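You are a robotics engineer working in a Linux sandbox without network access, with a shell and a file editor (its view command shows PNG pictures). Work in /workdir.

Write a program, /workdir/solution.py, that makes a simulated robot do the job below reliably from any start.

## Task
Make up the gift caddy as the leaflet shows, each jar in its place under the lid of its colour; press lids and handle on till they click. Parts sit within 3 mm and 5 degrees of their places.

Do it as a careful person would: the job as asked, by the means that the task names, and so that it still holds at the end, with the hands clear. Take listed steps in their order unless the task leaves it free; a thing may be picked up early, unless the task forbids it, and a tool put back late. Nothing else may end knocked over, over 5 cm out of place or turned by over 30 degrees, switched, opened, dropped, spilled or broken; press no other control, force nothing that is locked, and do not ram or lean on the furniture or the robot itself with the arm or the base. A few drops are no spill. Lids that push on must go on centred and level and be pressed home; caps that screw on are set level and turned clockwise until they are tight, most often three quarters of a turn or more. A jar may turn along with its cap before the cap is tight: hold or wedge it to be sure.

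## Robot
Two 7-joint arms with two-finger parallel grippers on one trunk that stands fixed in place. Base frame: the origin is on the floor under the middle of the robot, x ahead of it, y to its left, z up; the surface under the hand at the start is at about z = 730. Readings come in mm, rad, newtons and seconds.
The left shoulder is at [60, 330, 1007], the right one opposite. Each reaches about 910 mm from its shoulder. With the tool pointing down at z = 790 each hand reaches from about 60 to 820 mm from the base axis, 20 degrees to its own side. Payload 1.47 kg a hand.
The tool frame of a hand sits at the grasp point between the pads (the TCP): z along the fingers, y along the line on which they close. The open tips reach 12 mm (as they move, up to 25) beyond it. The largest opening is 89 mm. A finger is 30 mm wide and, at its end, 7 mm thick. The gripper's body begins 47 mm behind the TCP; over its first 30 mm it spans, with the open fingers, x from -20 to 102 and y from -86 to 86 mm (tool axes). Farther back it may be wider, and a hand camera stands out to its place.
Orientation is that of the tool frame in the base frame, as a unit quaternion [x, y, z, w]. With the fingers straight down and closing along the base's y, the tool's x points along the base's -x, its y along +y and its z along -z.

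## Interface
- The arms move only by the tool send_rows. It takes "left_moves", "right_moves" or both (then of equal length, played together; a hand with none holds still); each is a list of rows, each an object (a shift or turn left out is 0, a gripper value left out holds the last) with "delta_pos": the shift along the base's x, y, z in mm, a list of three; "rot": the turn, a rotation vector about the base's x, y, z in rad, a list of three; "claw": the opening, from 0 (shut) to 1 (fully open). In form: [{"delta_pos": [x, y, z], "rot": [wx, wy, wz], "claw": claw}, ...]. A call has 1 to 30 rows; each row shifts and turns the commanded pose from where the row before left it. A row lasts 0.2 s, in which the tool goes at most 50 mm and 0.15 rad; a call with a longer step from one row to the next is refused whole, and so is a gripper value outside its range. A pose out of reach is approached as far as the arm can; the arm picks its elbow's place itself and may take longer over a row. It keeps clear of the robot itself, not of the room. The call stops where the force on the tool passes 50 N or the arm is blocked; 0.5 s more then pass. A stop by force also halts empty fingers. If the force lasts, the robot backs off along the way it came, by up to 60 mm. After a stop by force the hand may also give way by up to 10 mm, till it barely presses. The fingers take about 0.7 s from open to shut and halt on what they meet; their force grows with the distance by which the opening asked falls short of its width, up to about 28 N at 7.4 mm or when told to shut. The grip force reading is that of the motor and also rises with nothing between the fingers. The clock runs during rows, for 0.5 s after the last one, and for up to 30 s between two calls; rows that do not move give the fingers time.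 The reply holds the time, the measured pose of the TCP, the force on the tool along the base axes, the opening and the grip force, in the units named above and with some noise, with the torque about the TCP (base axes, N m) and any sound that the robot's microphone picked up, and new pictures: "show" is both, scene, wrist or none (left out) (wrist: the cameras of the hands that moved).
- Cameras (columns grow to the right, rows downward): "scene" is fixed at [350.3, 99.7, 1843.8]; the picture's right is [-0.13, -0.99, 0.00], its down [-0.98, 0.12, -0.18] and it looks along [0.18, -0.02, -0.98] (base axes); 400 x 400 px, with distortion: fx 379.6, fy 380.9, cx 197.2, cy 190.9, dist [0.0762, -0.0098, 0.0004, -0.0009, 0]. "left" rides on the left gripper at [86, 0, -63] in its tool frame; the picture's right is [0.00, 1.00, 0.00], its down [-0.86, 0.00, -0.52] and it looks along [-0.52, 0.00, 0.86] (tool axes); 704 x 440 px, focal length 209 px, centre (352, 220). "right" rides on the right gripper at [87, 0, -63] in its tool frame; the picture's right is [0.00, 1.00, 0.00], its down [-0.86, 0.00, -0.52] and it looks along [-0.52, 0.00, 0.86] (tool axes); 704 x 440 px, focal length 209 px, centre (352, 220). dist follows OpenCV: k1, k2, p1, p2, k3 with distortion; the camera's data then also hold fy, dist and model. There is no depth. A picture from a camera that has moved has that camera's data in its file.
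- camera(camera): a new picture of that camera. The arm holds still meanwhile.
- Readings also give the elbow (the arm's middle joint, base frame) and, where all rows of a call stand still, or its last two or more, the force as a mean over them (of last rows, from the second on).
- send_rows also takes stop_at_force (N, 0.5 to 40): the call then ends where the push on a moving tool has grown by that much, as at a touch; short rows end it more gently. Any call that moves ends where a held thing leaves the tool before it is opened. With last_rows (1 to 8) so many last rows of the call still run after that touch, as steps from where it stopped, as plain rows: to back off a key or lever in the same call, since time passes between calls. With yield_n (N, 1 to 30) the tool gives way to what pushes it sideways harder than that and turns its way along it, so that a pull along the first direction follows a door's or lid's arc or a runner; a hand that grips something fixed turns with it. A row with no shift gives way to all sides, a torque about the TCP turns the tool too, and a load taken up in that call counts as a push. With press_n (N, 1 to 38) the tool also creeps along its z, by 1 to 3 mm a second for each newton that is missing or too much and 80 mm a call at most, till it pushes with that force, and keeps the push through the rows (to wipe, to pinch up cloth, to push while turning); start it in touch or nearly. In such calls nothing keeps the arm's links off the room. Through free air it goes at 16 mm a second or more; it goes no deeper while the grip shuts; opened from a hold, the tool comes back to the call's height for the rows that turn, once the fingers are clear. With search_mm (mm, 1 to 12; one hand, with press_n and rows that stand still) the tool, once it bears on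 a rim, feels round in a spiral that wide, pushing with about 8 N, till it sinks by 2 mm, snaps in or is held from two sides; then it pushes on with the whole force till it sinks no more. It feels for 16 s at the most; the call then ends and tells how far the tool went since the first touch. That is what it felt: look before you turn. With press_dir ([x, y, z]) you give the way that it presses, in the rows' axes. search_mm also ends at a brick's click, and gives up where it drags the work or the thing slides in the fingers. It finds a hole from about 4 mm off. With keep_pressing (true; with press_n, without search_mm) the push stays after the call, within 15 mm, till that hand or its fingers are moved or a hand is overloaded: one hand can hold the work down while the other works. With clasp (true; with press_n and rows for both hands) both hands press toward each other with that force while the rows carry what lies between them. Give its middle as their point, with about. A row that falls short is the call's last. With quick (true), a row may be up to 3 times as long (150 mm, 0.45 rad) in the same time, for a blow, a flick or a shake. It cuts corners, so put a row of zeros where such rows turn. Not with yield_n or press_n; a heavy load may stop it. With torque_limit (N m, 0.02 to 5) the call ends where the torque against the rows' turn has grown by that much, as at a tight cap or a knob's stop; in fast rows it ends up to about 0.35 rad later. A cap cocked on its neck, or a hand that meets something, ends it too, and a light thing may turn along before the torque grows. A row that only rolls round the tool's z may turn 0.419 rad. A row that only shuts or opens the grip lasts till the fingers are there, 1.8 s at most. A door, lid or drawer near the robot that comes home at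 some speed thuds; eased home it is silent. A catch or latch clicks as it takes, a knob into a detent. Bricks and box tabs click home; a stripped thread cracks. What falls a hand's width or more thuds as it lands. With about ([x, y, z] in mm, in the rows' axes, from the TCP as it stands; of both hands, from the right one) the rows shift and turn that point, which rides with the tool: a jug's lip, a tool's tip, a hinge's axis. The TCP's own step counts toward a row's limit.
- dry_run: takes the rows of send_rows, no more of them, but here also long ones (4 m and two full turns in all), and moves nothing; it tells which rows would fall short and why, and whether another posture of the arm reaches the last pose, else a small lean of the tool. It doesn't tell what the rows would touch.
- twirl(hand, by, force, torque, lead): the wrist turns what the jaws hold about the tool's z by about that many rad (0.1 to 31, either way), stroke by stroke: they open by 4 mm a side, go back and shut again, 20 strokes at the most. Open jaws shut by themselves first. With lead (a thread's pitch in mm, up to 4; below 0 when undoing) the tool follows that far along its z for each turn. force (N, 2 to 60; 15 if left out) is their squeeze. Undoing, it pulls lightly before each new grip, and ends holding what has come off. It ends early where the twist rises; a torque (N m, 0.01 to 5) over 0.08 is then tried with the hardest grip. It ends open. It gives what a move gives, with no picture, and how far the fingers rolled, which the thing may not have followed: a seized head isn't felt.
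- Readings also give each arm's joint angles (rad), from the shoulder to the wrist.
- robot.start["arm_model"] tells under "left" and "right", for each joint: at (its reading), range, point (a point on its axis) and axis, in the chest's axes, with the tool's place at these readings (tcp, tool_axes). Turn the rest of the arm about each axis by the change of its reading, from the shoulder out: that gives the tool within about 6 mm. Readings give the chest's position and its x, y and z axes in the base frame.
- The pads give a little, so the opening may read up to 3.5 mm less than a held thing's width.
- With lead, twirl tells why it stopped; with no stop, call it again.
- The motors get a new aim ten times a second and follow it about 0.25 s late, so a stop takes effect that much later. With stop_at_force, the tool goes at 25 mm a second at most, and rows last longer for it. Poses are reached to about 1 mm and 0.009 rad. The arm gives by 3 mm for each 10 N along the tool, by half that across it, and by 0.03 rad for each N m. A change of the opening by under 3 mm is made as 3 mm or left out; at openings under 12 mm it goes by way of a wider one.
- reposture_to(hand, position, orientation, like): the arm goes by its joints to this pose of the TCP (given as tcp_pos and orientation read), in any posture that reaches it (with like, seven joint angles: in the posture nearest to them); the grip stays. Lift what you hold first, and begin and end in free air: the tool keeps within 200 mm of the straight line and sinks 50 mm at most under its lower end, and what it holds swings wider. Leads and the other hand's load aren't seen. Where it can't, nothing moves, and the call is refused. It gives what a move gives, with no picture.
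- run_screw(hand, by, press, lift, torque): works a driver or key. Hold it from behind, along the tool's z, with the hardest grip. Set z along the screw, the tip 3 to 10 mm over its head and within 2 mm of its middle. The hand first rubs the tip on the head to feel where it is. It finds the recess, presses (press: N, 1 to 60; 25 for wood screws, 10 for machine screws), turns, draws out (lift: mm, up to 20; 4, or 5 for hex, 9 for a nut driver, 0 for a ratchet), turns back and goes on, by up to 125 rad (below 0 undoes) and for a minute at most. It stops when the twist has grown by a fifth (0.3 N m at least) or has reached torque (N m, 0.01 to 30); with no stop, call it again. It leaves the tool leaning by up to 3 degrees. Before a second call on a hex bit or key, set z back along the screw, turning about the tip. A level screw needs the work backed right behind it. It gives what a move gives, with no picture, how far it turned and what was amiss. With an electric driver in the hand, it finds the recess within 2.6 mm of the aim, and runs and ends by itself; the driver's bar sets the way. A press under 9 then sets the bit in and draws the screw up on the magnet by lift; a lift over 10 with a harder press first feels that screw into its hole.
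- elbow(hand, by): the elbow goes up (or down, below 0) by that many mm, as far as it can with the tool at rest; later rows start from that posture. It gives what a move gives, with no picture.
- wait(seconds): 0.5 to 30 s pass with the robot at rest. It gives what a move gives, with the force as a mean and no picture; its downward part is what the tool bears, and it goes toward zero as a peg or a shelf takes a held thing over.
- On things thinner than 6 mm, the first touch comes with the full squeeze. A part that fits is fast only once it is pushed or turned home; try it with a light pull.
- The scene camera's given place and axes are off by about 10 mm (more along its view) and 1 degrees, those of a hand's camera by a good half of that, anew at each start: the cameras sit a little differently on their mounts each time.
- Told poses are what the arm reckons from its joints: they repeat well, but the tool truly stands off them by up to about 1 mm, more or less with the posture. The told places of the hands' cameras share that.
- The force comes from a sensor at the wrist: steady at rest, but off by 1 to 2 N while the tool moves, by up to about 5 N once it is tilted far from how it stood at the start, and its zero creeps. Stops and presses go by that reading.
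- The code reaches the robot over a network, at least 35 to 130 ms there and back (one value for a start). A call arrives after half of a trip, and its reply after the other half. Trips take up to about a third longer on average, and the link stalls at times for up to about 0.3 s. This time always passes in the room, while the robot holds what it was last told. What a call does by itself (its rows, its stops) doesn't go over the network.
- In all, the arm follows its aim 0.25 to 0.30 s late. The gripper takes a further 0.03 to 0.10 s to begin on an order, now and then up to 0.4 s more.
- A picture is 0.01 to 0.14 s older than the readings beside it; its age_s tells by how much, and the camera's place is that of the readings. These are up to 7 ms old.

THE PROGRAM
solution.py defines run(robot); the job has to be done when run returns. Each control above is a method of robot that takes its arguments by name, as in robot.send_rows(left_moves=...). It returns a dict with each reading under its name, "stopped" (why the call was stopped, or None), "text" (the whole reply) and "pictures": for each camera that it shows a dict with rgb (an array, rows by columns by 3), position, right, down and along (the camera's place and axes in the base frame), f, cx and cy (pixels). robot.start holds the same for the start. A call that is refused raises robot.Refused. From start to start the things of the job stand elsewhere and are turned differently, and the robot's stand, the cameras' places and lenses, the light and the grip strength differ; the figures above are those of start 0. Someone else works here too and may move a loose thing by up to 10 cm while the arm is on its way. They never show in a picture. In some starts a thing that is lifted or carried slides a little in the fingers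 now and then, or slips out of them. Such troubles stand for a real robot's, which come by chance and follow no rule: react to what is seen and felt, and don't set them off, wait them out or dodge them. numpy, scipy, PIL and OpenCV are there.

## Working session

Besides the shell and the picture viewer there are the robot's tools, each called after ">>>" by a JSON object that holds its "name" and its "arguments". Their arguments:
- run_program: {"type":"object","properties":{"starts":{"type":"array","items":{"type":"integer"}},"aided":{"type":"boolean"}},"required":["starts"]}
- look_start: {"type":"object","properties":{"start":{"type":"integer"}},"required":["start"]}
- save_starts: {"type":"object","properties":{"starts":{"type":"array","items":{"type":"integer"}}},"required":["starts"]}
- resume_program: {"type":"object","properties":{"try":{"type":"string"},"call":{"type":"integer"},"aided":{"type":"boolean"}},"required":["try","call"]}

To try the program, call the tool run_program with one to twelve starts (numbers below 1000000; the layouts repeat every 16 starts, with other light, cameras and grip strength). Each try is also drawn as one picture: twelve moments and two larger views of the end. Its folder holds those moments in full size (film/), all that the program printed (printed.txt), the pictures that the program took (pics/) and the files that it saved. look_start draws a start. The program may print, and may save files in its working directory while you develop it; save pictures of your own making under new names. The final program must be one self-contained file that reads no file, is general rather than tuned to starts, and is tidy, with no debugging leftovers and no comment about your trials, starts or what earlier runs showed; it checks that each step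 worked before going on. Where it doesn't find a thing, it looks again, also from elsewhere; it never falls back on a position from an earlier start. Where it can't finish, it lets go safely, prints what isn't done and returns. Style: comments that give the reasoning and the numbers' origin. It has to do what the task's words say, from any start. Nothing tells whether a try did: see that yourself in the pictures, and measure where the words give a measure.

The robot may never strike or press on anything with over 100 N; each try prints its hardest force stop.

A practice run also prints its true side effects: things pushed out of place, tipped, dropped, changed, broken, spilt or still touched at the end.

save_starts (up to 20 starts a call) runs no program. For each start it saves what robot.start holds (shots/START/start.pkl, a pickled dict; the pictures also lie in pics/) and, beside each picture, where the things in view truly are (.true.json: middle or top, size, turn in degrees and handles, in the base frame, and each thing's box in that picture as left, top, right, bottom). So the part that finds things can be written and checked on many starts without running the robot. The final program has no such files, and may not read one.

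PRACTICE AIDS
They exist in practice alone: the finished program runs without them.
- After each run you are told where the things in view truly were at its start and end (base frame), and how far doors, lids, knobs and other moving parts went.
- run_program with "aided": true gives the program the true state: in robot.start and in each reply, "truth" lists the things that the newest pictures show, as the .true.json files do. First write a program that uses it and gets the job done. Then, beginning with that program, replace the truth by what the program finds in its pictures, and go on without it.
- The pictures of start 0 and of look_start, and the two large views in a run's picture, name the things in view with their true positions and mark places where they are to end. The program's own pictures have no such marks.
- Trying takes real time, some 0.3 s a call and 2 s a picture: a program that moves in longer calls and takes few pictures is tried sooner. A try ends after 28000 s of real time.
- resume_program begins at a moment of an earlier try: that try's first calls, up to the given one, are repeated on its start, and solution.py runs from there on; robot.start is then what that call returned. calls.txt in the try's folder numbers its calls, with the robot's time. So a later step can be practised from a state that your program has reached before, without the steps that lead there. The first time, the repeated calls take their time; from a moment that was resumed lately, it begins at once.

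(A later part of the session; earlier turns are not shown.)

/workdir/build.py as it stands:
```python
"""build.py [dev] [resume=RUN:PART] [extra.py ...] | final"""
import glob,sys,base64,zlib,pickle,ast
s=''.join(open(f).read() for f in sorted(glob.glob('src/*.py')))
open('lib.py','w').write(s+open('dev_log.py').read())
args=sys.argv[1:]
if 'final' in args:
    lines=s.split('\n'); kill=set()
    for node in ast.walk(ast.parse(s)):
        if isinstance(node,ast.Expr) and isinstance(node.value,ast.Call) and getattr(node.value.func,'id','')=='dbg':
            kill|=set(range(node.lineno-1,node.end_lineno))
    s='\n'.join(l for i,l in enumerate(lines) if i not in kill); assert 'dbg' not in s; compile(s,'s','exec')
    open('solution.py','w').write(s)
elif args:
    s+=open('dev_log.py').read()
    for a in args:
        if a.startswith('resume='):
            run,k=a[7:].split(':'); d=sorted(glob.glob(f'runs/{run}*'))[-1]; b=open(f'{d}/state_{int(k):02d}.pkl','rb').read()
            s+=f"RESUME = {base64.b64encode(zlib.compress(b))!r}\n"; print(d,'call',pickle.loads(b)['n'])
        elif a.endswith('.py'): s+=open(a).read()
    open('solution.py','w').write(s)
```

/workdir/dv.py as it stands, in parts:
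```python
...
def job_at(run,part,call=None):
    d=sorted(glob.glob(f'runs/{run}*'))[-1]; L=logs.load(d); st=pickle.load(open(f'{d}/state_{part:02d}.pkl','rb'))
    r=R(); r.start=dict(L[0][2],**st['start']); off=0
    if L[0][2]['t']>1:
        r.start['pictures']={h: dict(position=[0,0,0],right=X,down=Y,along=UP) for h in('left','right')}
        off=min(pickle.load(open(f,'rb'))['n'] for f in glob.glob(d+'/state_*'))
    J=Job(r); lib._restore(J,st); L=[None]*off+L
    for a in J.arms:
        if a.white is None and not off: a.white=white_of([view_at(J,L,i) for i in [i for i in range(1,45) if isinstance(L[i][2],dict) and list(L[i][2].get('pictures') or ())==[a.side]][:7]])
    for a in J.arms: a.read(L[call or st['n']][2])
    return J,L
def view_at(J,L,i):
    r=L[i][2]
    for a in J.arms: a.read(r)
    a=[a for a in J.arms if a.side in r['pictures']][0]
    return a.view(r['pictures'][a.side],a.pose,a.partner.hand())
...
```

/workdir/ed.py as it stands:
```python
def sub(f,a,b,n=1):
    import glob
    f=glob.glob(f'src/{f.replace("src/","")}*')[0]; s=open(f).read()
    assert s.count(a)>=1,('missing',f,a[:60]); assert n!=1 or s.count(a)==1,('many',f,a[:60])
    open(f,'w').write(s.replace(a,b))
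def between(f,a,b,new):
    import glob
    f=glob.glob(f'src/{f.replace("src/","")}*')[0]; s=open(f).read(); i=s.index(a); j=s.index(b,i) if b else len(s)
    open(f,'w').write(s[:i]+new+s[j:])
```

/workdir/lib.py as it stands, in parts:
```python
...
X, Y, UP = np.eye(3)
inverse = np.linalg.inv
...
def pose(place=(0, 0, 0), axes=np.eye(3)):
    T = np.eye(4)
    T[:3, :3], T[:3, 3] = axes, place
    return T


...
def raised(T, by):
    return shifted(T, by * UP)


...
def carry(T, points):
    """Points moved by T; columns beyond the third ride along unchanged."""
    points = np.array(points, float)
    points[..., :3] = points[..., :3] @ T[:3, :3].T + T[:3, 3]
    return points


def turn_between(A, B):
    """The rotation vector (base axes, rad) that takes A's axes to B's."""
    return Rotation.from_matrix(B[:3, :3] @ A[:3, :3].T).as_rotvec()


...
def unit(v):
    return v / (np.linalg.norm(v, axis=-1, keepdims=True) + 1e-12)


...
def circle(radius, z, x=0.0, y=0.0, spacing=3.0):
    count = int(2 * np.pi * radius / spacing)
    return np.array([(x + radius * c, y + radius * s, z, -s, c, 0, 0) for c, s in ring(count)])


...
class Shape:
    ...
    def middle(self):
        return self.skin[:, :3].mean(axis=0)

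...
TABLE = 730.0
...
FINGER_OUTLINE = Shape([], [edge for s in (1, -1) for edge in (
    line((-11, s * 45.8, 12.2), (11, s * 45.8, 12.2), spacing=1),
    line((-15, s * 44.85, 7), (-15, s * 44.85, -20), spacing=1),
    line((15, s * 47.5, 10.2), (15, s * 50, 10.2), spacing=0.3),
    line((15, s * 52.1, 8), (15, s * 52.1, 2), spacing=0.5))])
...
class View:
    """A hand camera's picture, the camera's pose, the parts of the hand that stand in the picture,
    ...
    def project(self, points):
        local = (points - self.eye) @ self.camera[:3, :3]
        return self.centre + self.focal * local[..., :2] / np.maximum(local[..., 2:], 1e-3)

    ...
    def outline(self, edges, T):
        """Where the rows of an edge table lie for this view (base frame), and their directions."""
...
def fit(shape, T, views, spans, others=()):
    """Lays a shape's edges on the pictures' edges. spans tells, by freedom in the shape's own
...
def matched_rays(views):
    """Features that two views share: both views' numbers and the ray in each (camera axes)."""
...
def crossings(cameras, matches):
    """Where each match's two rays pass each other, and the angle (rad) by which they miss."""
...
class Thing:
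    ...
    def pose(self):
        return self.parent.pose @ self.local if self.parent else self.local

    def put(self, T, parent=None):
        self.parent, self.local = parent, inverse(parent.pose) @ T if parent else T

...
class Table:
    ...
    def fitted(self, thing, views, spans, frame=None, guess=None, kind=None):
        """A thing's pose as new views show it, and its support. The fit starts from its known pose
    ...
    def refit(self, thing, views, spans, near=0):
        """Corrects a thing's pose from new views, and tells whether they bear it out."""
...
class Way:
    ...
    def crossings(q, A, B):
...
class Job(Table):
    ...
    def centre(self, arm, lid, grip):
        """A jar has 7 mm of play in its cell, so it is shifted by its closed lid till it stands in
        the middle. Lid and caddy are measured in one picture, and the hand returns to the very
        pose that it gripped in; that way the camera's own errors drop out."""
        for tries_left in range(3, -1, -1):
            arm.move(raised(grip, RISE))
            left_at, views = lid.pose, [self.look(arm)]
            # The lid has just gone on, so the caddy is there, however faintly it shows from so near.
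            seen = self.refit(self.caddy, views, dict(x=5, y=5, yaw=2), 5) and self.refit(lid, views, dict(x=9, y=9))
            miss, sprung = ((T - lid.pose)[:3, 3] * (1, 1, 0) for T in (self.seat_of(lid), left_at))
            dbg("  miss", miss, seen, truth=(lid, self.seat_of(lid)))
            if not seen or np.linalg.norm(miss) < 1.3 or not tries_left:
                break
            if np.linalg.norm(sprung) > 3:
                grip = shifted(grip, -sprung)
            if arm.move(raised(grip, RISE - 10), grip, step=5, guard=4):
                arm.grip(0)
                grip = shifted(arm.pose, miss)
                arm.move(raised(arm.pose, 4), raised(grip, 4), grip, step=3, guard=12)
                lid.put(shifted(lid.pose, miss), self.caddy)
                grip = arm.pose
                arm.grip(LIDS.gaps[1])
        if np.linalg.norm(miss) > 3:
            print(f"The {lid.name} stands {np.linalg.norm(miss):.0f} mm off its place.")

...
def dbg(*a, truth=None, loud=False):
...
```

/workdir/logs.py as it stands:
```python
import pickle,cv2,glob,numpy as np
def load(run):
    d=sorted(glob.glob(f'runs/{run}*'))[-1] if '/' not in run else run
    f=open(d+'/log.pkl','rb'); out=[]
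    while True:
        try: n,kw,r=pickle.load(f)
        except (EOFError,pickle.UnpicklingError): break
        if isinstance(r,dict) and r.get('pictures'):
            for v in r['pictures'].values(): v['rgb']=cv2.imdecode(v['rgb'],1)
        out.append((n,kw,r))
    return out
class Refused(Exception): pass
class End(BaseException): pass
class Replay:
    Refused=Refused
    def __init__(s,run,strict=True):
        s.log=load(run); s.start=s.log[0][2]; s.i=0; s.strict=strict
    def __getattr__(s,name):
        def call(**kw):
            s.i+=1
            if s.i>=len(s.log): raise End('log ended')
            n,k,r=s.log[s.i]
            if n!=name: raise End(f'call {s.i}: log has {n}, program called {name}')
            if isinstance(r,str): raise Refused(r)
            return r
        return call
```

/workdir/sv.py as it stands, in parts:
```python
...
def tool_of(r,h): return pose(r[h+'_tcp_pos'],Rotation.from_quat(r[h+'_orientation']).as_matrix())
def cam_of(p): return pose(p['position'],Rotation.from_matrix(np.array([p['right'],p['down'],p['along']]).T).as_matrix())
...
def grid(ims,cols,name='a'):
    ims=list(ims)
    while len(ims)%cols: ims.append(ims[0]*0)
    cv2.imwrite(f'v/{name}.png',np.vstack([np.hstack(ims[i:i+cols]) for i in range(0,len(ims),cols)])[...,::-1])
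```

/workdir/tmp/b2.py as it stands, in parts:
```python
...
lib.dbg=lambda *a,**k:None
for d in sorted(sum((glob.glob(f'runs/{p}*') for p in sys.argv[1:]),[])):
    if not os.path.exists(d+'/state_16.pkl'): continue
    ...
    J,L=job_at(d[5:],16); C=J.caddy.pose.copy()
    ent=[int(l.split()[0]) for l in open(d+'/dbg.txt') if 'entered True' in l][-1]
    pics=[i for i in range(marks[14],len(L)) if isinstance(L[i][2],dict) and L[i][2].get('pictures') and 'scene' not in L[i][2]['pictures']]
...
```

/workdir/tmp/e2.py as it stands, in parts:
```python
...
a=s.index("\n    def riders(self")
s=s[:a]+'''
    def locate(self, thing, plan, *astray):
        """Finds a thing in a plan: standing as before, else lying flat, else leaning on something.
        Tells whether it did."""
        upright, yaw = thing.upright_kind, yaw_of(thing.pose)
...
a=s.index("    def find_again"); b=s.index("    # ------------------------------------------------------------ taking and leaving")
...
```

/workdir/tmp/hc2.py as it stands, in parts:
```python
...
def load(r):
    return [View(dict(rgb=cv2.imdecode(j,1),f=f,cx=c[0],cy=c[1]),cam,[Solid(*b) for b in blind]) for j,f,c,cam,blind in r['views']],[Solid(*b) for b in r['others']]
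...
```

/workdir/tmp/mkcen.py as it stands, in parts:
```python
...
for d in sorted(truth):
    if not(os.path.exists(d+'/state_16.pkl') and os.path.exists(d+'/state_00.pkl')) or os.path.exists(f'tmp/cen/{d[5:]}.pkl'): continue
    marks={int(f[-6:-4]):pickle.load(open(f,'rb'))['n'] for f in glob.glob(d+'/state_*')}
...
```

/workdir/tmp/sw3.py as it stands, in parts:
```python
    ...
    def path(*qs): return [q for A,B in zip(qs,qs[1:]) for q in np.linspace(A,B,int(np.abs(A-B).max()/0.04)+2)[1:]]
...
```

```bash
cd /workdir && export PYTHONPATH=.:$PYTHONPATH && cat > tmp/cen3.py <<'E'
from dv import *
import collections
E,info=pickle.load(open('tmp/cen2.pkl','rb'))
D=collections.defaultdict(list)
for r,k,s,dz,d in info: D[r,s].append(dz)
print(' '.join(f'{r[9:]}{s[0]}:{np.mean(v):.1f}' for (r,s),v in D.items() if len(v)>1))
lib.dbg=lambda *a,**k:None
tiles=[]
for run,side in (('063_start161','left'),('063_start161','right'),('063_start167','right'),('063_start166','left')):
    J,L=job_at(run,0); a=J.arms[side=='right']
    P=[L[i][2]['pictures'][side] for i in range(1,36) if isinstance(L[i][2],dict) and list(L[i][2].get('pictures') or ())==[side]]
    med=dict(P[0],rgb=np.median([p['rgb'] for p in P],axis=0)); v=View(med,a.mount)
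    told=L[0][2]['pictures'][side]; M0=inverse(tool_of(L[0][2],side))@cam_of(told)
    T,s=fit(FINGER_OUTLINE,pose(),[v],dict(x=5,y=5,z=5))
    print(run,side,len(P),(a.mount-M0)[:3,3],np.degrees(turn_between(M0,a.mount)),T[:3,3],round(s,2))
    p=v.project(v.outline(FINGER_OUTLINE.edges,pose())[0]); row=[]
    for sel in (p[:,0]<352,p[:,0]>352):
        q=p[sel]; lo=(q.min(0)-14).astype(int); im=cv2.resize((255*(v.rgb[lo[1]:lo[1]+70,lo[0]:lo[0]+60]/255.)**.5).astype(np.uint8),None,fx=6,fy=6,interpolation=cv2.INTER_CUBIC)
        for x in (q-lo+.5)*6-.5: cv2.circle(im,tuple((x*16).astype(int)),14,(0,255,255),-1,cv2.LINE_AA,4)
        row.append(im)
    tiles.append(np.hstack(row))
grid(tiles,2)
E
python tmp/cen3.py
```

```text
38l:0.7 38r:0.1 39l:-0.0 39r:-0.5 40l:0.5 40r:0.8 41l:0.3 42l:0.5 42r:-0.5 43l:-0.4 44l:-0.1 44r:1.0 45l:0.2 46r:-0.1 47l:0.4 47r:0.9 48l:0.5 48r:0.6 49l:0.8 50l:-0.1 50r:-0.2 51l:0.1 52l:1.1 52r:-0.2 53l:0.3 53r:-0.8 54l:-0.5 54r:-1.5 55l:-0.6 55r:-0.2 56l:-0.1 56r:-1.1 57l:-0.1 94r:1.4 104l:-0.4 104r:0.7 94r:1.3 108l:2.1 108r:0.3 113l:-2.5 131l:0.6 131r:-0.0 136l:1.0 136r:0.2 155l:-0.2 155r:-0.6 156l:-0.4 156r:0.6 161l:-3.0 162l:-0.4 162r:0.3 163l:0.1 164l:0.9 164r:0.9 165l:-0.5 165r:-0.4 166l:0.2 166r:-0.2 167l:-0.4 167r:1.1 168l:-0.0 168r:-0.2 169l:-0.7 170l:0.2 170r:1.1
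063_start161 left 7 [ 1.8  2.  -3.8] [-0.4 -0.  -0.3] [0. 0. 0.] 0.95
063_start161 right 7 [ 0.5  1.3 -3.8] [-0.5  0.  -0.1] [ 0. -0.  0.] 0.99
063_start167 right 7 [-1.6 -0.1  0.6] [-0.  -0.1 -0.5] [-0. -0. -0.] 0.98
063_start166 left 7 [  8.4  -2.6 -12.1] [0.3 0.  0. ] [-0.  0.  0.] 0.99
```

View /workdir/v/a.png

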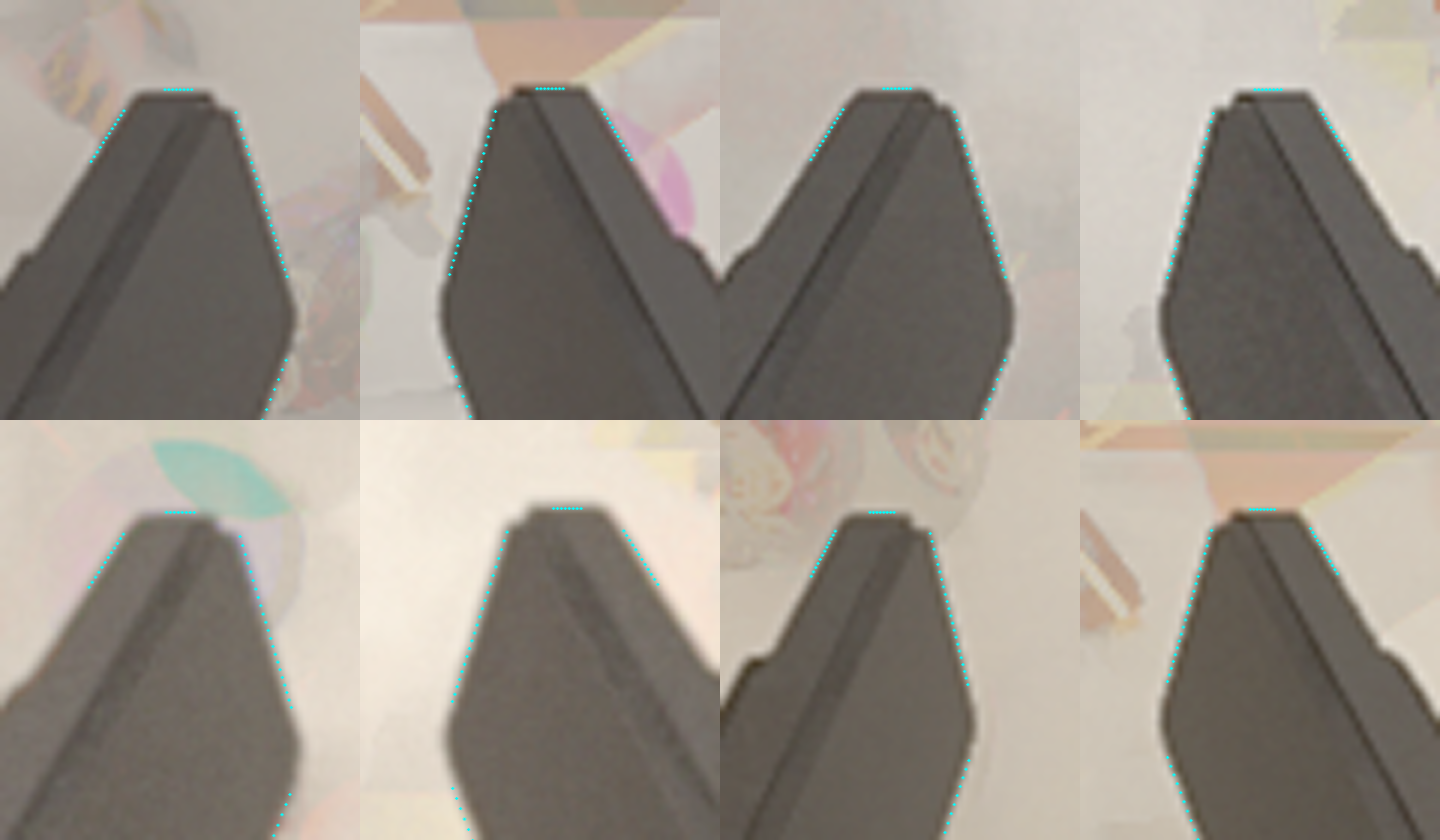

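```bash
cd /workdir && export PYTHONPATH=.:$PYTHONPATH && cat > tmp/cen4.py <<'E'
from dv import *
np.set_printoptions(precision=2,suppress=True,sign=' ')
lib.dbg=lambda *a,**k:None
for run,side in (('063_start161','left'),('048_start113','left'),('048_start108','left'),('032_start54','right'),('045_start94','right'),('063_start166','left'),('063_start161','right')):
    J,L=job_at(run,0); a=J.arms[side=='right']
    I=[i for i in range(1,36) if isinstance(L[i][2],dict) and list(L[i][2].get('pictures') or ())==[side]][:7]
    P=[L[i][2]['pictures'][side] for i in I]; tools=[tool_of(L[i][2],side) for i in I]
    views=[View(p,t@a.mount) for p,t in zip(P,tools)]; M=matched_rays(views)
    pts,miss=crossings(np.array([v.camera for v in views]),M); M=M[(np.abs(miss)<0.012)&(np.abs(pts[:,2]-TABLE-150)<220)]
    def adj(r,x):
        q=r[:,:2]/r[:,2:]; q=q*(1-x[0]/100+x[1]/100*(q**2).sum(1,keepdims=True))-x[2:4]/209; return unit(np.c_[q,np.ones(len(q))])
    def mis(x,soft):
        ch=x[4:].reshape(-1,6); own,*sl=[pose(c[:3],Rotation.from_rotvec(np.radians(c[3:])).as_matrix()) for c in ch]
        cams=np.array([t@s@a.mount@own for t,s in zip(tools,sl)]); m=np.c_[M[:,:2],adj(M[:,2:5],x),adj(M[:,5:8],x)]
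        px=crossings(cams,m)[1]*209/soft; return np.r_[np.sign(px)*np.sqrt(np.log1p(px**2))*soft/.3,x/spread]
    spread=np.r_[3,1,3,3,[5]*3,[1]*3,np.tile([.5]*3+[.1]*3,7)]; x=np.zeros(len(spread))
    for soft in (1,.5): r=least_squares(mis,x,args=(soft,),x_scale=spread,max_nfev=20); x=r.x
    sd=np.sqrt(np.diag(np.linalg.inv(r.jac.T@r.jac)))
    print(run,side,P[0]['f'],len(M),'f%,k1,cx,cy',x[:4],sd[:1],'mount',x[4:10],'open',L[I[0]][2][side+'_opening'])
E
python tmp/cen4.py
```

```text
063_start161 left 209.1 700 f%,k1,cx,cy [ 1.07 -0.26  0.12  1.75] [ 0.35] mount [ 0.45  2.47 -4.95 -0.1  -0.02 -0.04] open 88.8
048_start113 left 209.1 631 f%,k1,cx,cy [ 0.57 -0.16 -0.47  0.57] [ 0.34] mount [ 0.24  0.02 -2.65 -0.07 -0.4   0.09] open 88.8
048_start108 left 209.1 296 f%,k1,cx,cy [ 0.88  0.15 -1.4   1.36] [ 0.51] mount [-2.37  1.2   2.63  0.05  0.01  0.1 ] open 88.7
032_start54 right 209.1 545 f%,k1,cx,cy [ 1.25 -0.18  0.46 -0.4 ] [ 0.35] mount [ 0.35 -1.24 -2.79 -0.09  0.03 -0.01] open 88.8
045_start94 right 209.1 307 f%,k1,cx,cy [ 0.33 -0.18  0.55 -0.82] [ 0.37] mount [ 0.2  -1.4  -1.35 -0.09  0.14  0.11] open 88.8
063_start166 left 209.1 620 f%,k1,cx,cy [ 0.28 -0.07 -0.47  0.78] [ 0.36] mount [-0.35  0.43  0.   -0.07 -0.05  0.08] open 88.8
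063_start161 right 209.1 321 f%,k1,cx,cy [ 0.57 -0.18  0.12  0.29] [ 0.39] mount [-0.36 -0.8  -0.83 -0.11  0.07 -0.06] open 88.8
```

```bash
cd /workdir && grep "lowered\|: left cost\|: right cost\|tips on" runs/063_start161/dbg.txt | cut -c1-75 | sed -n 2,52p
```

```text
 33    62 long divider: left cost 17.8 tilt 12 x -1 yaw -90 -> -99 [ 0.3  0
 49   109   lowered [-0.6  1.  -0. ] [-0.5  0.5  1.4] False
 53   113 first short divider: left cost 14.1 tilt 0 x -26 yaw -90 -> -10 [
 71   152   lowered [-0.5  0.2 -0.6] [-0.6  0.5  2.5] False
 75   156 second short divider: left cost 15.4 tilt 0 x -26 yaw -90 -> -9 [
 91   192   lowered [ 0.4  0.6 -1. ] [-0.2  0.1  0.7] False
 95   196 red jar: left cost 22.0 tilt 38 x -8 yaw 15 -> -15 [-0.1  1.  -0.
107   221   lowered [ 0.1  0.5  0.2] [-0.6  0.4  2.1] False
110   224 yellow jar: left cost 20.1 tilt 15 x -1 yaw 0 -> -45 [-0.2  0.7  
121   250   lowered [-0.1  0.2 -0.6] [-0.8  0.6  3.4] False
124   254 green jar: right cost 18.8 tilt 30 x -5 yaw 45 -> 30 [ 0.9  0.9 -
135   281   lowered [ 0.2  0.4  0.4] [-0.3  0.3  1.9] False
138   284 pink jar: left cost 13.4 tilt 0 x 0 yaw -15 -> -15 [ 0.2 -0.1  0.
149   308   lowered [ 0.3  0.3 -1. ] [ 0.2  0.4  0.5] False
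152   311 blue jar: left cost 15.5 tilt 0 x 0 yaw 0 -> 30 [-0.1  0.5 -0.   
161   334   lowered [ 0.  -0.1 -0.1] [-0.5  0.   2.2] False
164   338 orange jar: left cost 15.7 tilt 8 x -1 yaw 0 -> -60 [-0.1  0.1  0
173   359   lowered [ 0.2  0.1 -0.7] [-0.2  0.   2. ] False
176   362 red lid: left cost 11.6 tilt 15 x -1 yaw -45 -> -15 [ 0.9  0.6 -0
188   386   lowered [ 0.4 -0.3  1.4] [-0.4  0.2  0.7] True
204   405 yellow lid: left cost 15.4 tilt 38 x -8 yaw -60 -> -60 [ 0.7  0.9
222   451   lowered [ 0.5 -0.3  1.4] [-0.1  0.2  0.3] True
238   471 green lid: right cost 13.0 tilt 30 x -5 yaw 45 -> 30 [ 1.   0.5 -
252   511 green lid: right cost 13.0 tilt 30 x -5 yaw 45 -> 30 [ 1.   0.5 -
263   537   lowered [ 0.1  0.1  0.9] [-0.2 -1.1  3. ] False
280   557 pink lid: left cost 8.2 tilt 0 x 0 yaw -30 -> -15 [ 0.6  0.2 -0. 
291   581   lowered [ 0.6 -0.4  0.5] [ 0.4  0.   2.7] False
300   590 blue lid: left cost 11.8 tilt 15 x -1 yaw -45 -> -45 [ 0.6  0.9  
322   641   lowered [ 0.7 -0.5  1.6] [ 0.1  0.   0.6] True
338   660 orange lid: left cost 11.0 tilt 8 x -0 yaw -45 -> -45 [ 0.7  0.5 
350   687   lowered [ 0.  -0.3  1. ] [ 0.   0.   0.9] True
365   704 card: left cost 25.6 tilt 13 x 32 yaw -90 -> -99 [ 0.1  0.9 -0.  
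381   742   lowered [ 1.   0.8 -1.1] [-0.1 -3.   1.3] False
385   746 handle: right cost 32.1 tilt 55 x -42 yaw -0 -> 80 [ 0.1  0.2  0.
408   807 handle: right cost 32.7 tilt 55 x -42 yaw 0 -> 80 [ 0.8 -0.2 -0. 
408   807 handle: left cost 35.2 tilt 15 x 27 yaw 20 -> -105 [ 0.9  0.9 -0.
429   877 handle: right cost 32.7 tilt 55 x -42 yaw 0 -> 80 [ 0.8 -0.2 -0. 
429   877 handle: left cost 33.1 tilt 1 x 25 yaw -1 -> -90 [ 0.8  0.9 -0.  
437   906 handle: right cost 34.0 tilt 55 x -42 yaw 90 -> 80 [ 0.   0.1  0.
440   911 handle: right cost 33.6 tilt 55 x -42 yaw 90 -> 80 [ 0.   0.1  0.
458   943   lowered [ 0.   0.3  2.6] [-0.6  0.3  0.9] True
```

```bash
cd /workdir && export PYTHONPATH=.:$PYTHONPATH && cat > tmp/cardlean.py <<'E'
from dv import *
import sys,os,re
lib.dbg=lambda *a,**k:None
for d in sorted(sum((glob.glob(f'runs/{p}*') for p in sys.argv[1:]),[])):
    if not os.path.exists(d+'/state_16.pkl'): continue
    marks={int(f[-6:-4]):pickle.load(open(f,'rb'))['n'] for f in glob.glob(d+'/state_*')}
    J,L=job_at(d[5:],16); C=J.caddy.pose.copy()
    ent=[int(l.split()[0]) for l in open(d+'/dbg.txt') if 'entered True' in l][-1]
    pics=[i for i in range(ent,len(L)) if isinstance(L[i][2],dict) and L[i][2].get('pictures') and 'scene' not in L[i][2]['pictures']]
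    out=[]
    for i in pics:
        v=view_at(J,L,i); J.caddy.put(C); T,s=J.fitted(J.caddy,[v],dict(x=5,y=5,z=3,yaw=2)); J.caddy.put(T)
        if s<.5: continue
        seat=T@J.card.seat; P,s2=J.fitted(J.card,[v],dict(x=3,y=1.5,roll=9),seat@pose(8*UP),seat)
        D=inverse(seat)@P
        if s2>.45: out.append(f"{list(L[i][2]['pictures'])[0][0]} {np.degrees(np.arcsin(D[1,2])):.1f}/{carry(D,34*UP)[1]:.1f}")
    print(d[5:],*out,sep='   ',flush=True)
E
python tmp/cardlean.py 063 061
```

```text
061_start136   l -1.0/0.5   r -0.4/-0.2   r -0.7/0.1   r -0.3/-0.2   l 0.3/-0.2
061_start143   l -0.7/-0.5   r -1.2/-0.6   r -1.0/-0.3   r -1.1/-0.6   l -1.3/-0.7
061_start151   l -2.4/-1.3   r -2.8/-1.4   r -2.7/-1.2   r -2.7/-1.3   l -2.4/-1.5
061_start152   l 0.9/0.1   r -0.3/-0.2   r 0.3/0.6   r 0.0/-0.1   l 0.2/-0.1
061_start153   l 2.1/1.0   r 4.3/1.9   r 1.6/1.0   r 1.5/0.6   l 1.8/0.7
061_start154   l -0.1/0.7   r -0.2/-0.2   r 0.1/0.5   r 0.5/0.1   l 0.6/-0.0
061_start156   l -0.3/0.5   r -0.2/-0.2   r 0.0/0.5   r 0.3/0.1   l 0.2/0.0
061_start157   l 0.1/-0.3   r -0.4/-0.3   r -1.4/-0.1   r -0.6/-0.4   l -0.0/-0.2
061_start158   l -2.6/-1.7   r -3.1/-1.6   r -3.1/-1.6   r -2.6/-1.4   l -2.4/-1.5
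061_start159   l -0.4/0.7   r 0.3/0.1   r 0.4/0.5   r 0.1/-0.1   l 0.5/-0.1
061_start160   l 1.0/0.9   r 4.6/2.1   r 2.0/0.7   r 0.9/0.9   r 1.3/0.8   r 1.5/0.7   r 1.7/0.8   r 1.5/0.8   r 1.2/0.8   l 1.5/0.8   l 1.6/0.8   r 1.5/0.8   r 1.0/0.5   r 1.5/0.6   l 1.5/0.6
063_start155   l 0.9/0.7   r 1.6/0.8   r 1.3/0.5   l 1.4/0.6
063_start156   l -4.5/-1.9   r -4.4/-2.3   r -4.4/-1.9   r -4.3/-2.2   l -4.2/-2.2
063_start161   l -0.4/0.2   r -0.8/-0.6   r -0.3/-0.1   r -0.8/0.1   r -0.1/-0.1   r 0.5/-0.4   r 0.2/-0.0   r 0.0/0.1   r 0.1/-0.1   r -3.5/-1.1   r 0.2/0.0   l -0.0/-0.3   r -0.7/0.5   r -0.0/-0.0   r -0.5/-0.3   l -0.2/-0.1
063_start162   l -1.3/-0.7   r -1.4/-0.8   r -1.2/-0.5   r -1.5/-0.8   l -1.6/-1.0
063_start163   l 1.8/1.2   r 1.4/0.6   r 2.9/0.4   r 1.8/0.8   l 2.1/0.7
063_start164   l -0.4/0.8   r 0.0/-0.1   r 0.1/0.3   r -0.2/-0.2   l 0.6/-0.0
063_start165   l -1.3/-1.3   r 1.1/0.6   r -1.1/-0.5   r -2.1/-1.1   l -1.9/-1.0
063_start166   l 1.6/0.7   r -1.8/-1.0   r 1.8/0.9   r 1.7/0.7   l 2.1/0.8
063_start167   l 0.1/-0.5   r 0.5/0.2   r -0.4/-0.3   r -0.6/-0.4   l -0.6/-0.3
063_start168   l 0.7/0.3   r 1.0/0.5   r 0.5/0.2   l 0.3/-0.1
063_start169   l 2.0/0.6   r 2.4/1.0   l 1.7/0.8   l 2.0/0.9   r 2.0/0.8
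063_start170   l 0.9/0.3   r -0.1/-0.2   r 0.1/0.3   r 0.2/-0.0   l 0.4/-0.0
```

```bash
cd /workdir && export PYTHONPATH=.:$PYTHONPATH && cat > tmp/e7.py <<'E'
from ed import *
sub('90','''        the middle. Lid and caddy are measured in one picture, and the hand returns to the very
        pose that it gripped in; that way the camera's own errors drop out."""''','''        the middle. Lid and caddy are measured in one picture, at whatever height they appear there, and
        the hand returns to the very pose that it gripped in; that way the camera's own errors drop out."""''')
sub('90','''            seen = self.refit(self.caddy, views, dict(x=5, y=5, yaw=2), 5) and self.refit(lid, views, dict(x=9, y=9))
''','''            seen = self.refit(self.caddy, views, dict(x=5, y=5, z=4, yaw=2), 6)
            seen = seen and self.refit(lid, views, dict(x=9, y=9))
            self.caddy.put(raised(self.caddy.pose, TABLE - self.caddy.pose[2, 3]))
''')
sub('90','np.linalg.norm(miss) < 1.3 or','np.linalg.norm(miss) < 1.1 or')
E
python tmp/e7.py && python build.py dev
```

```text
(no output)
```

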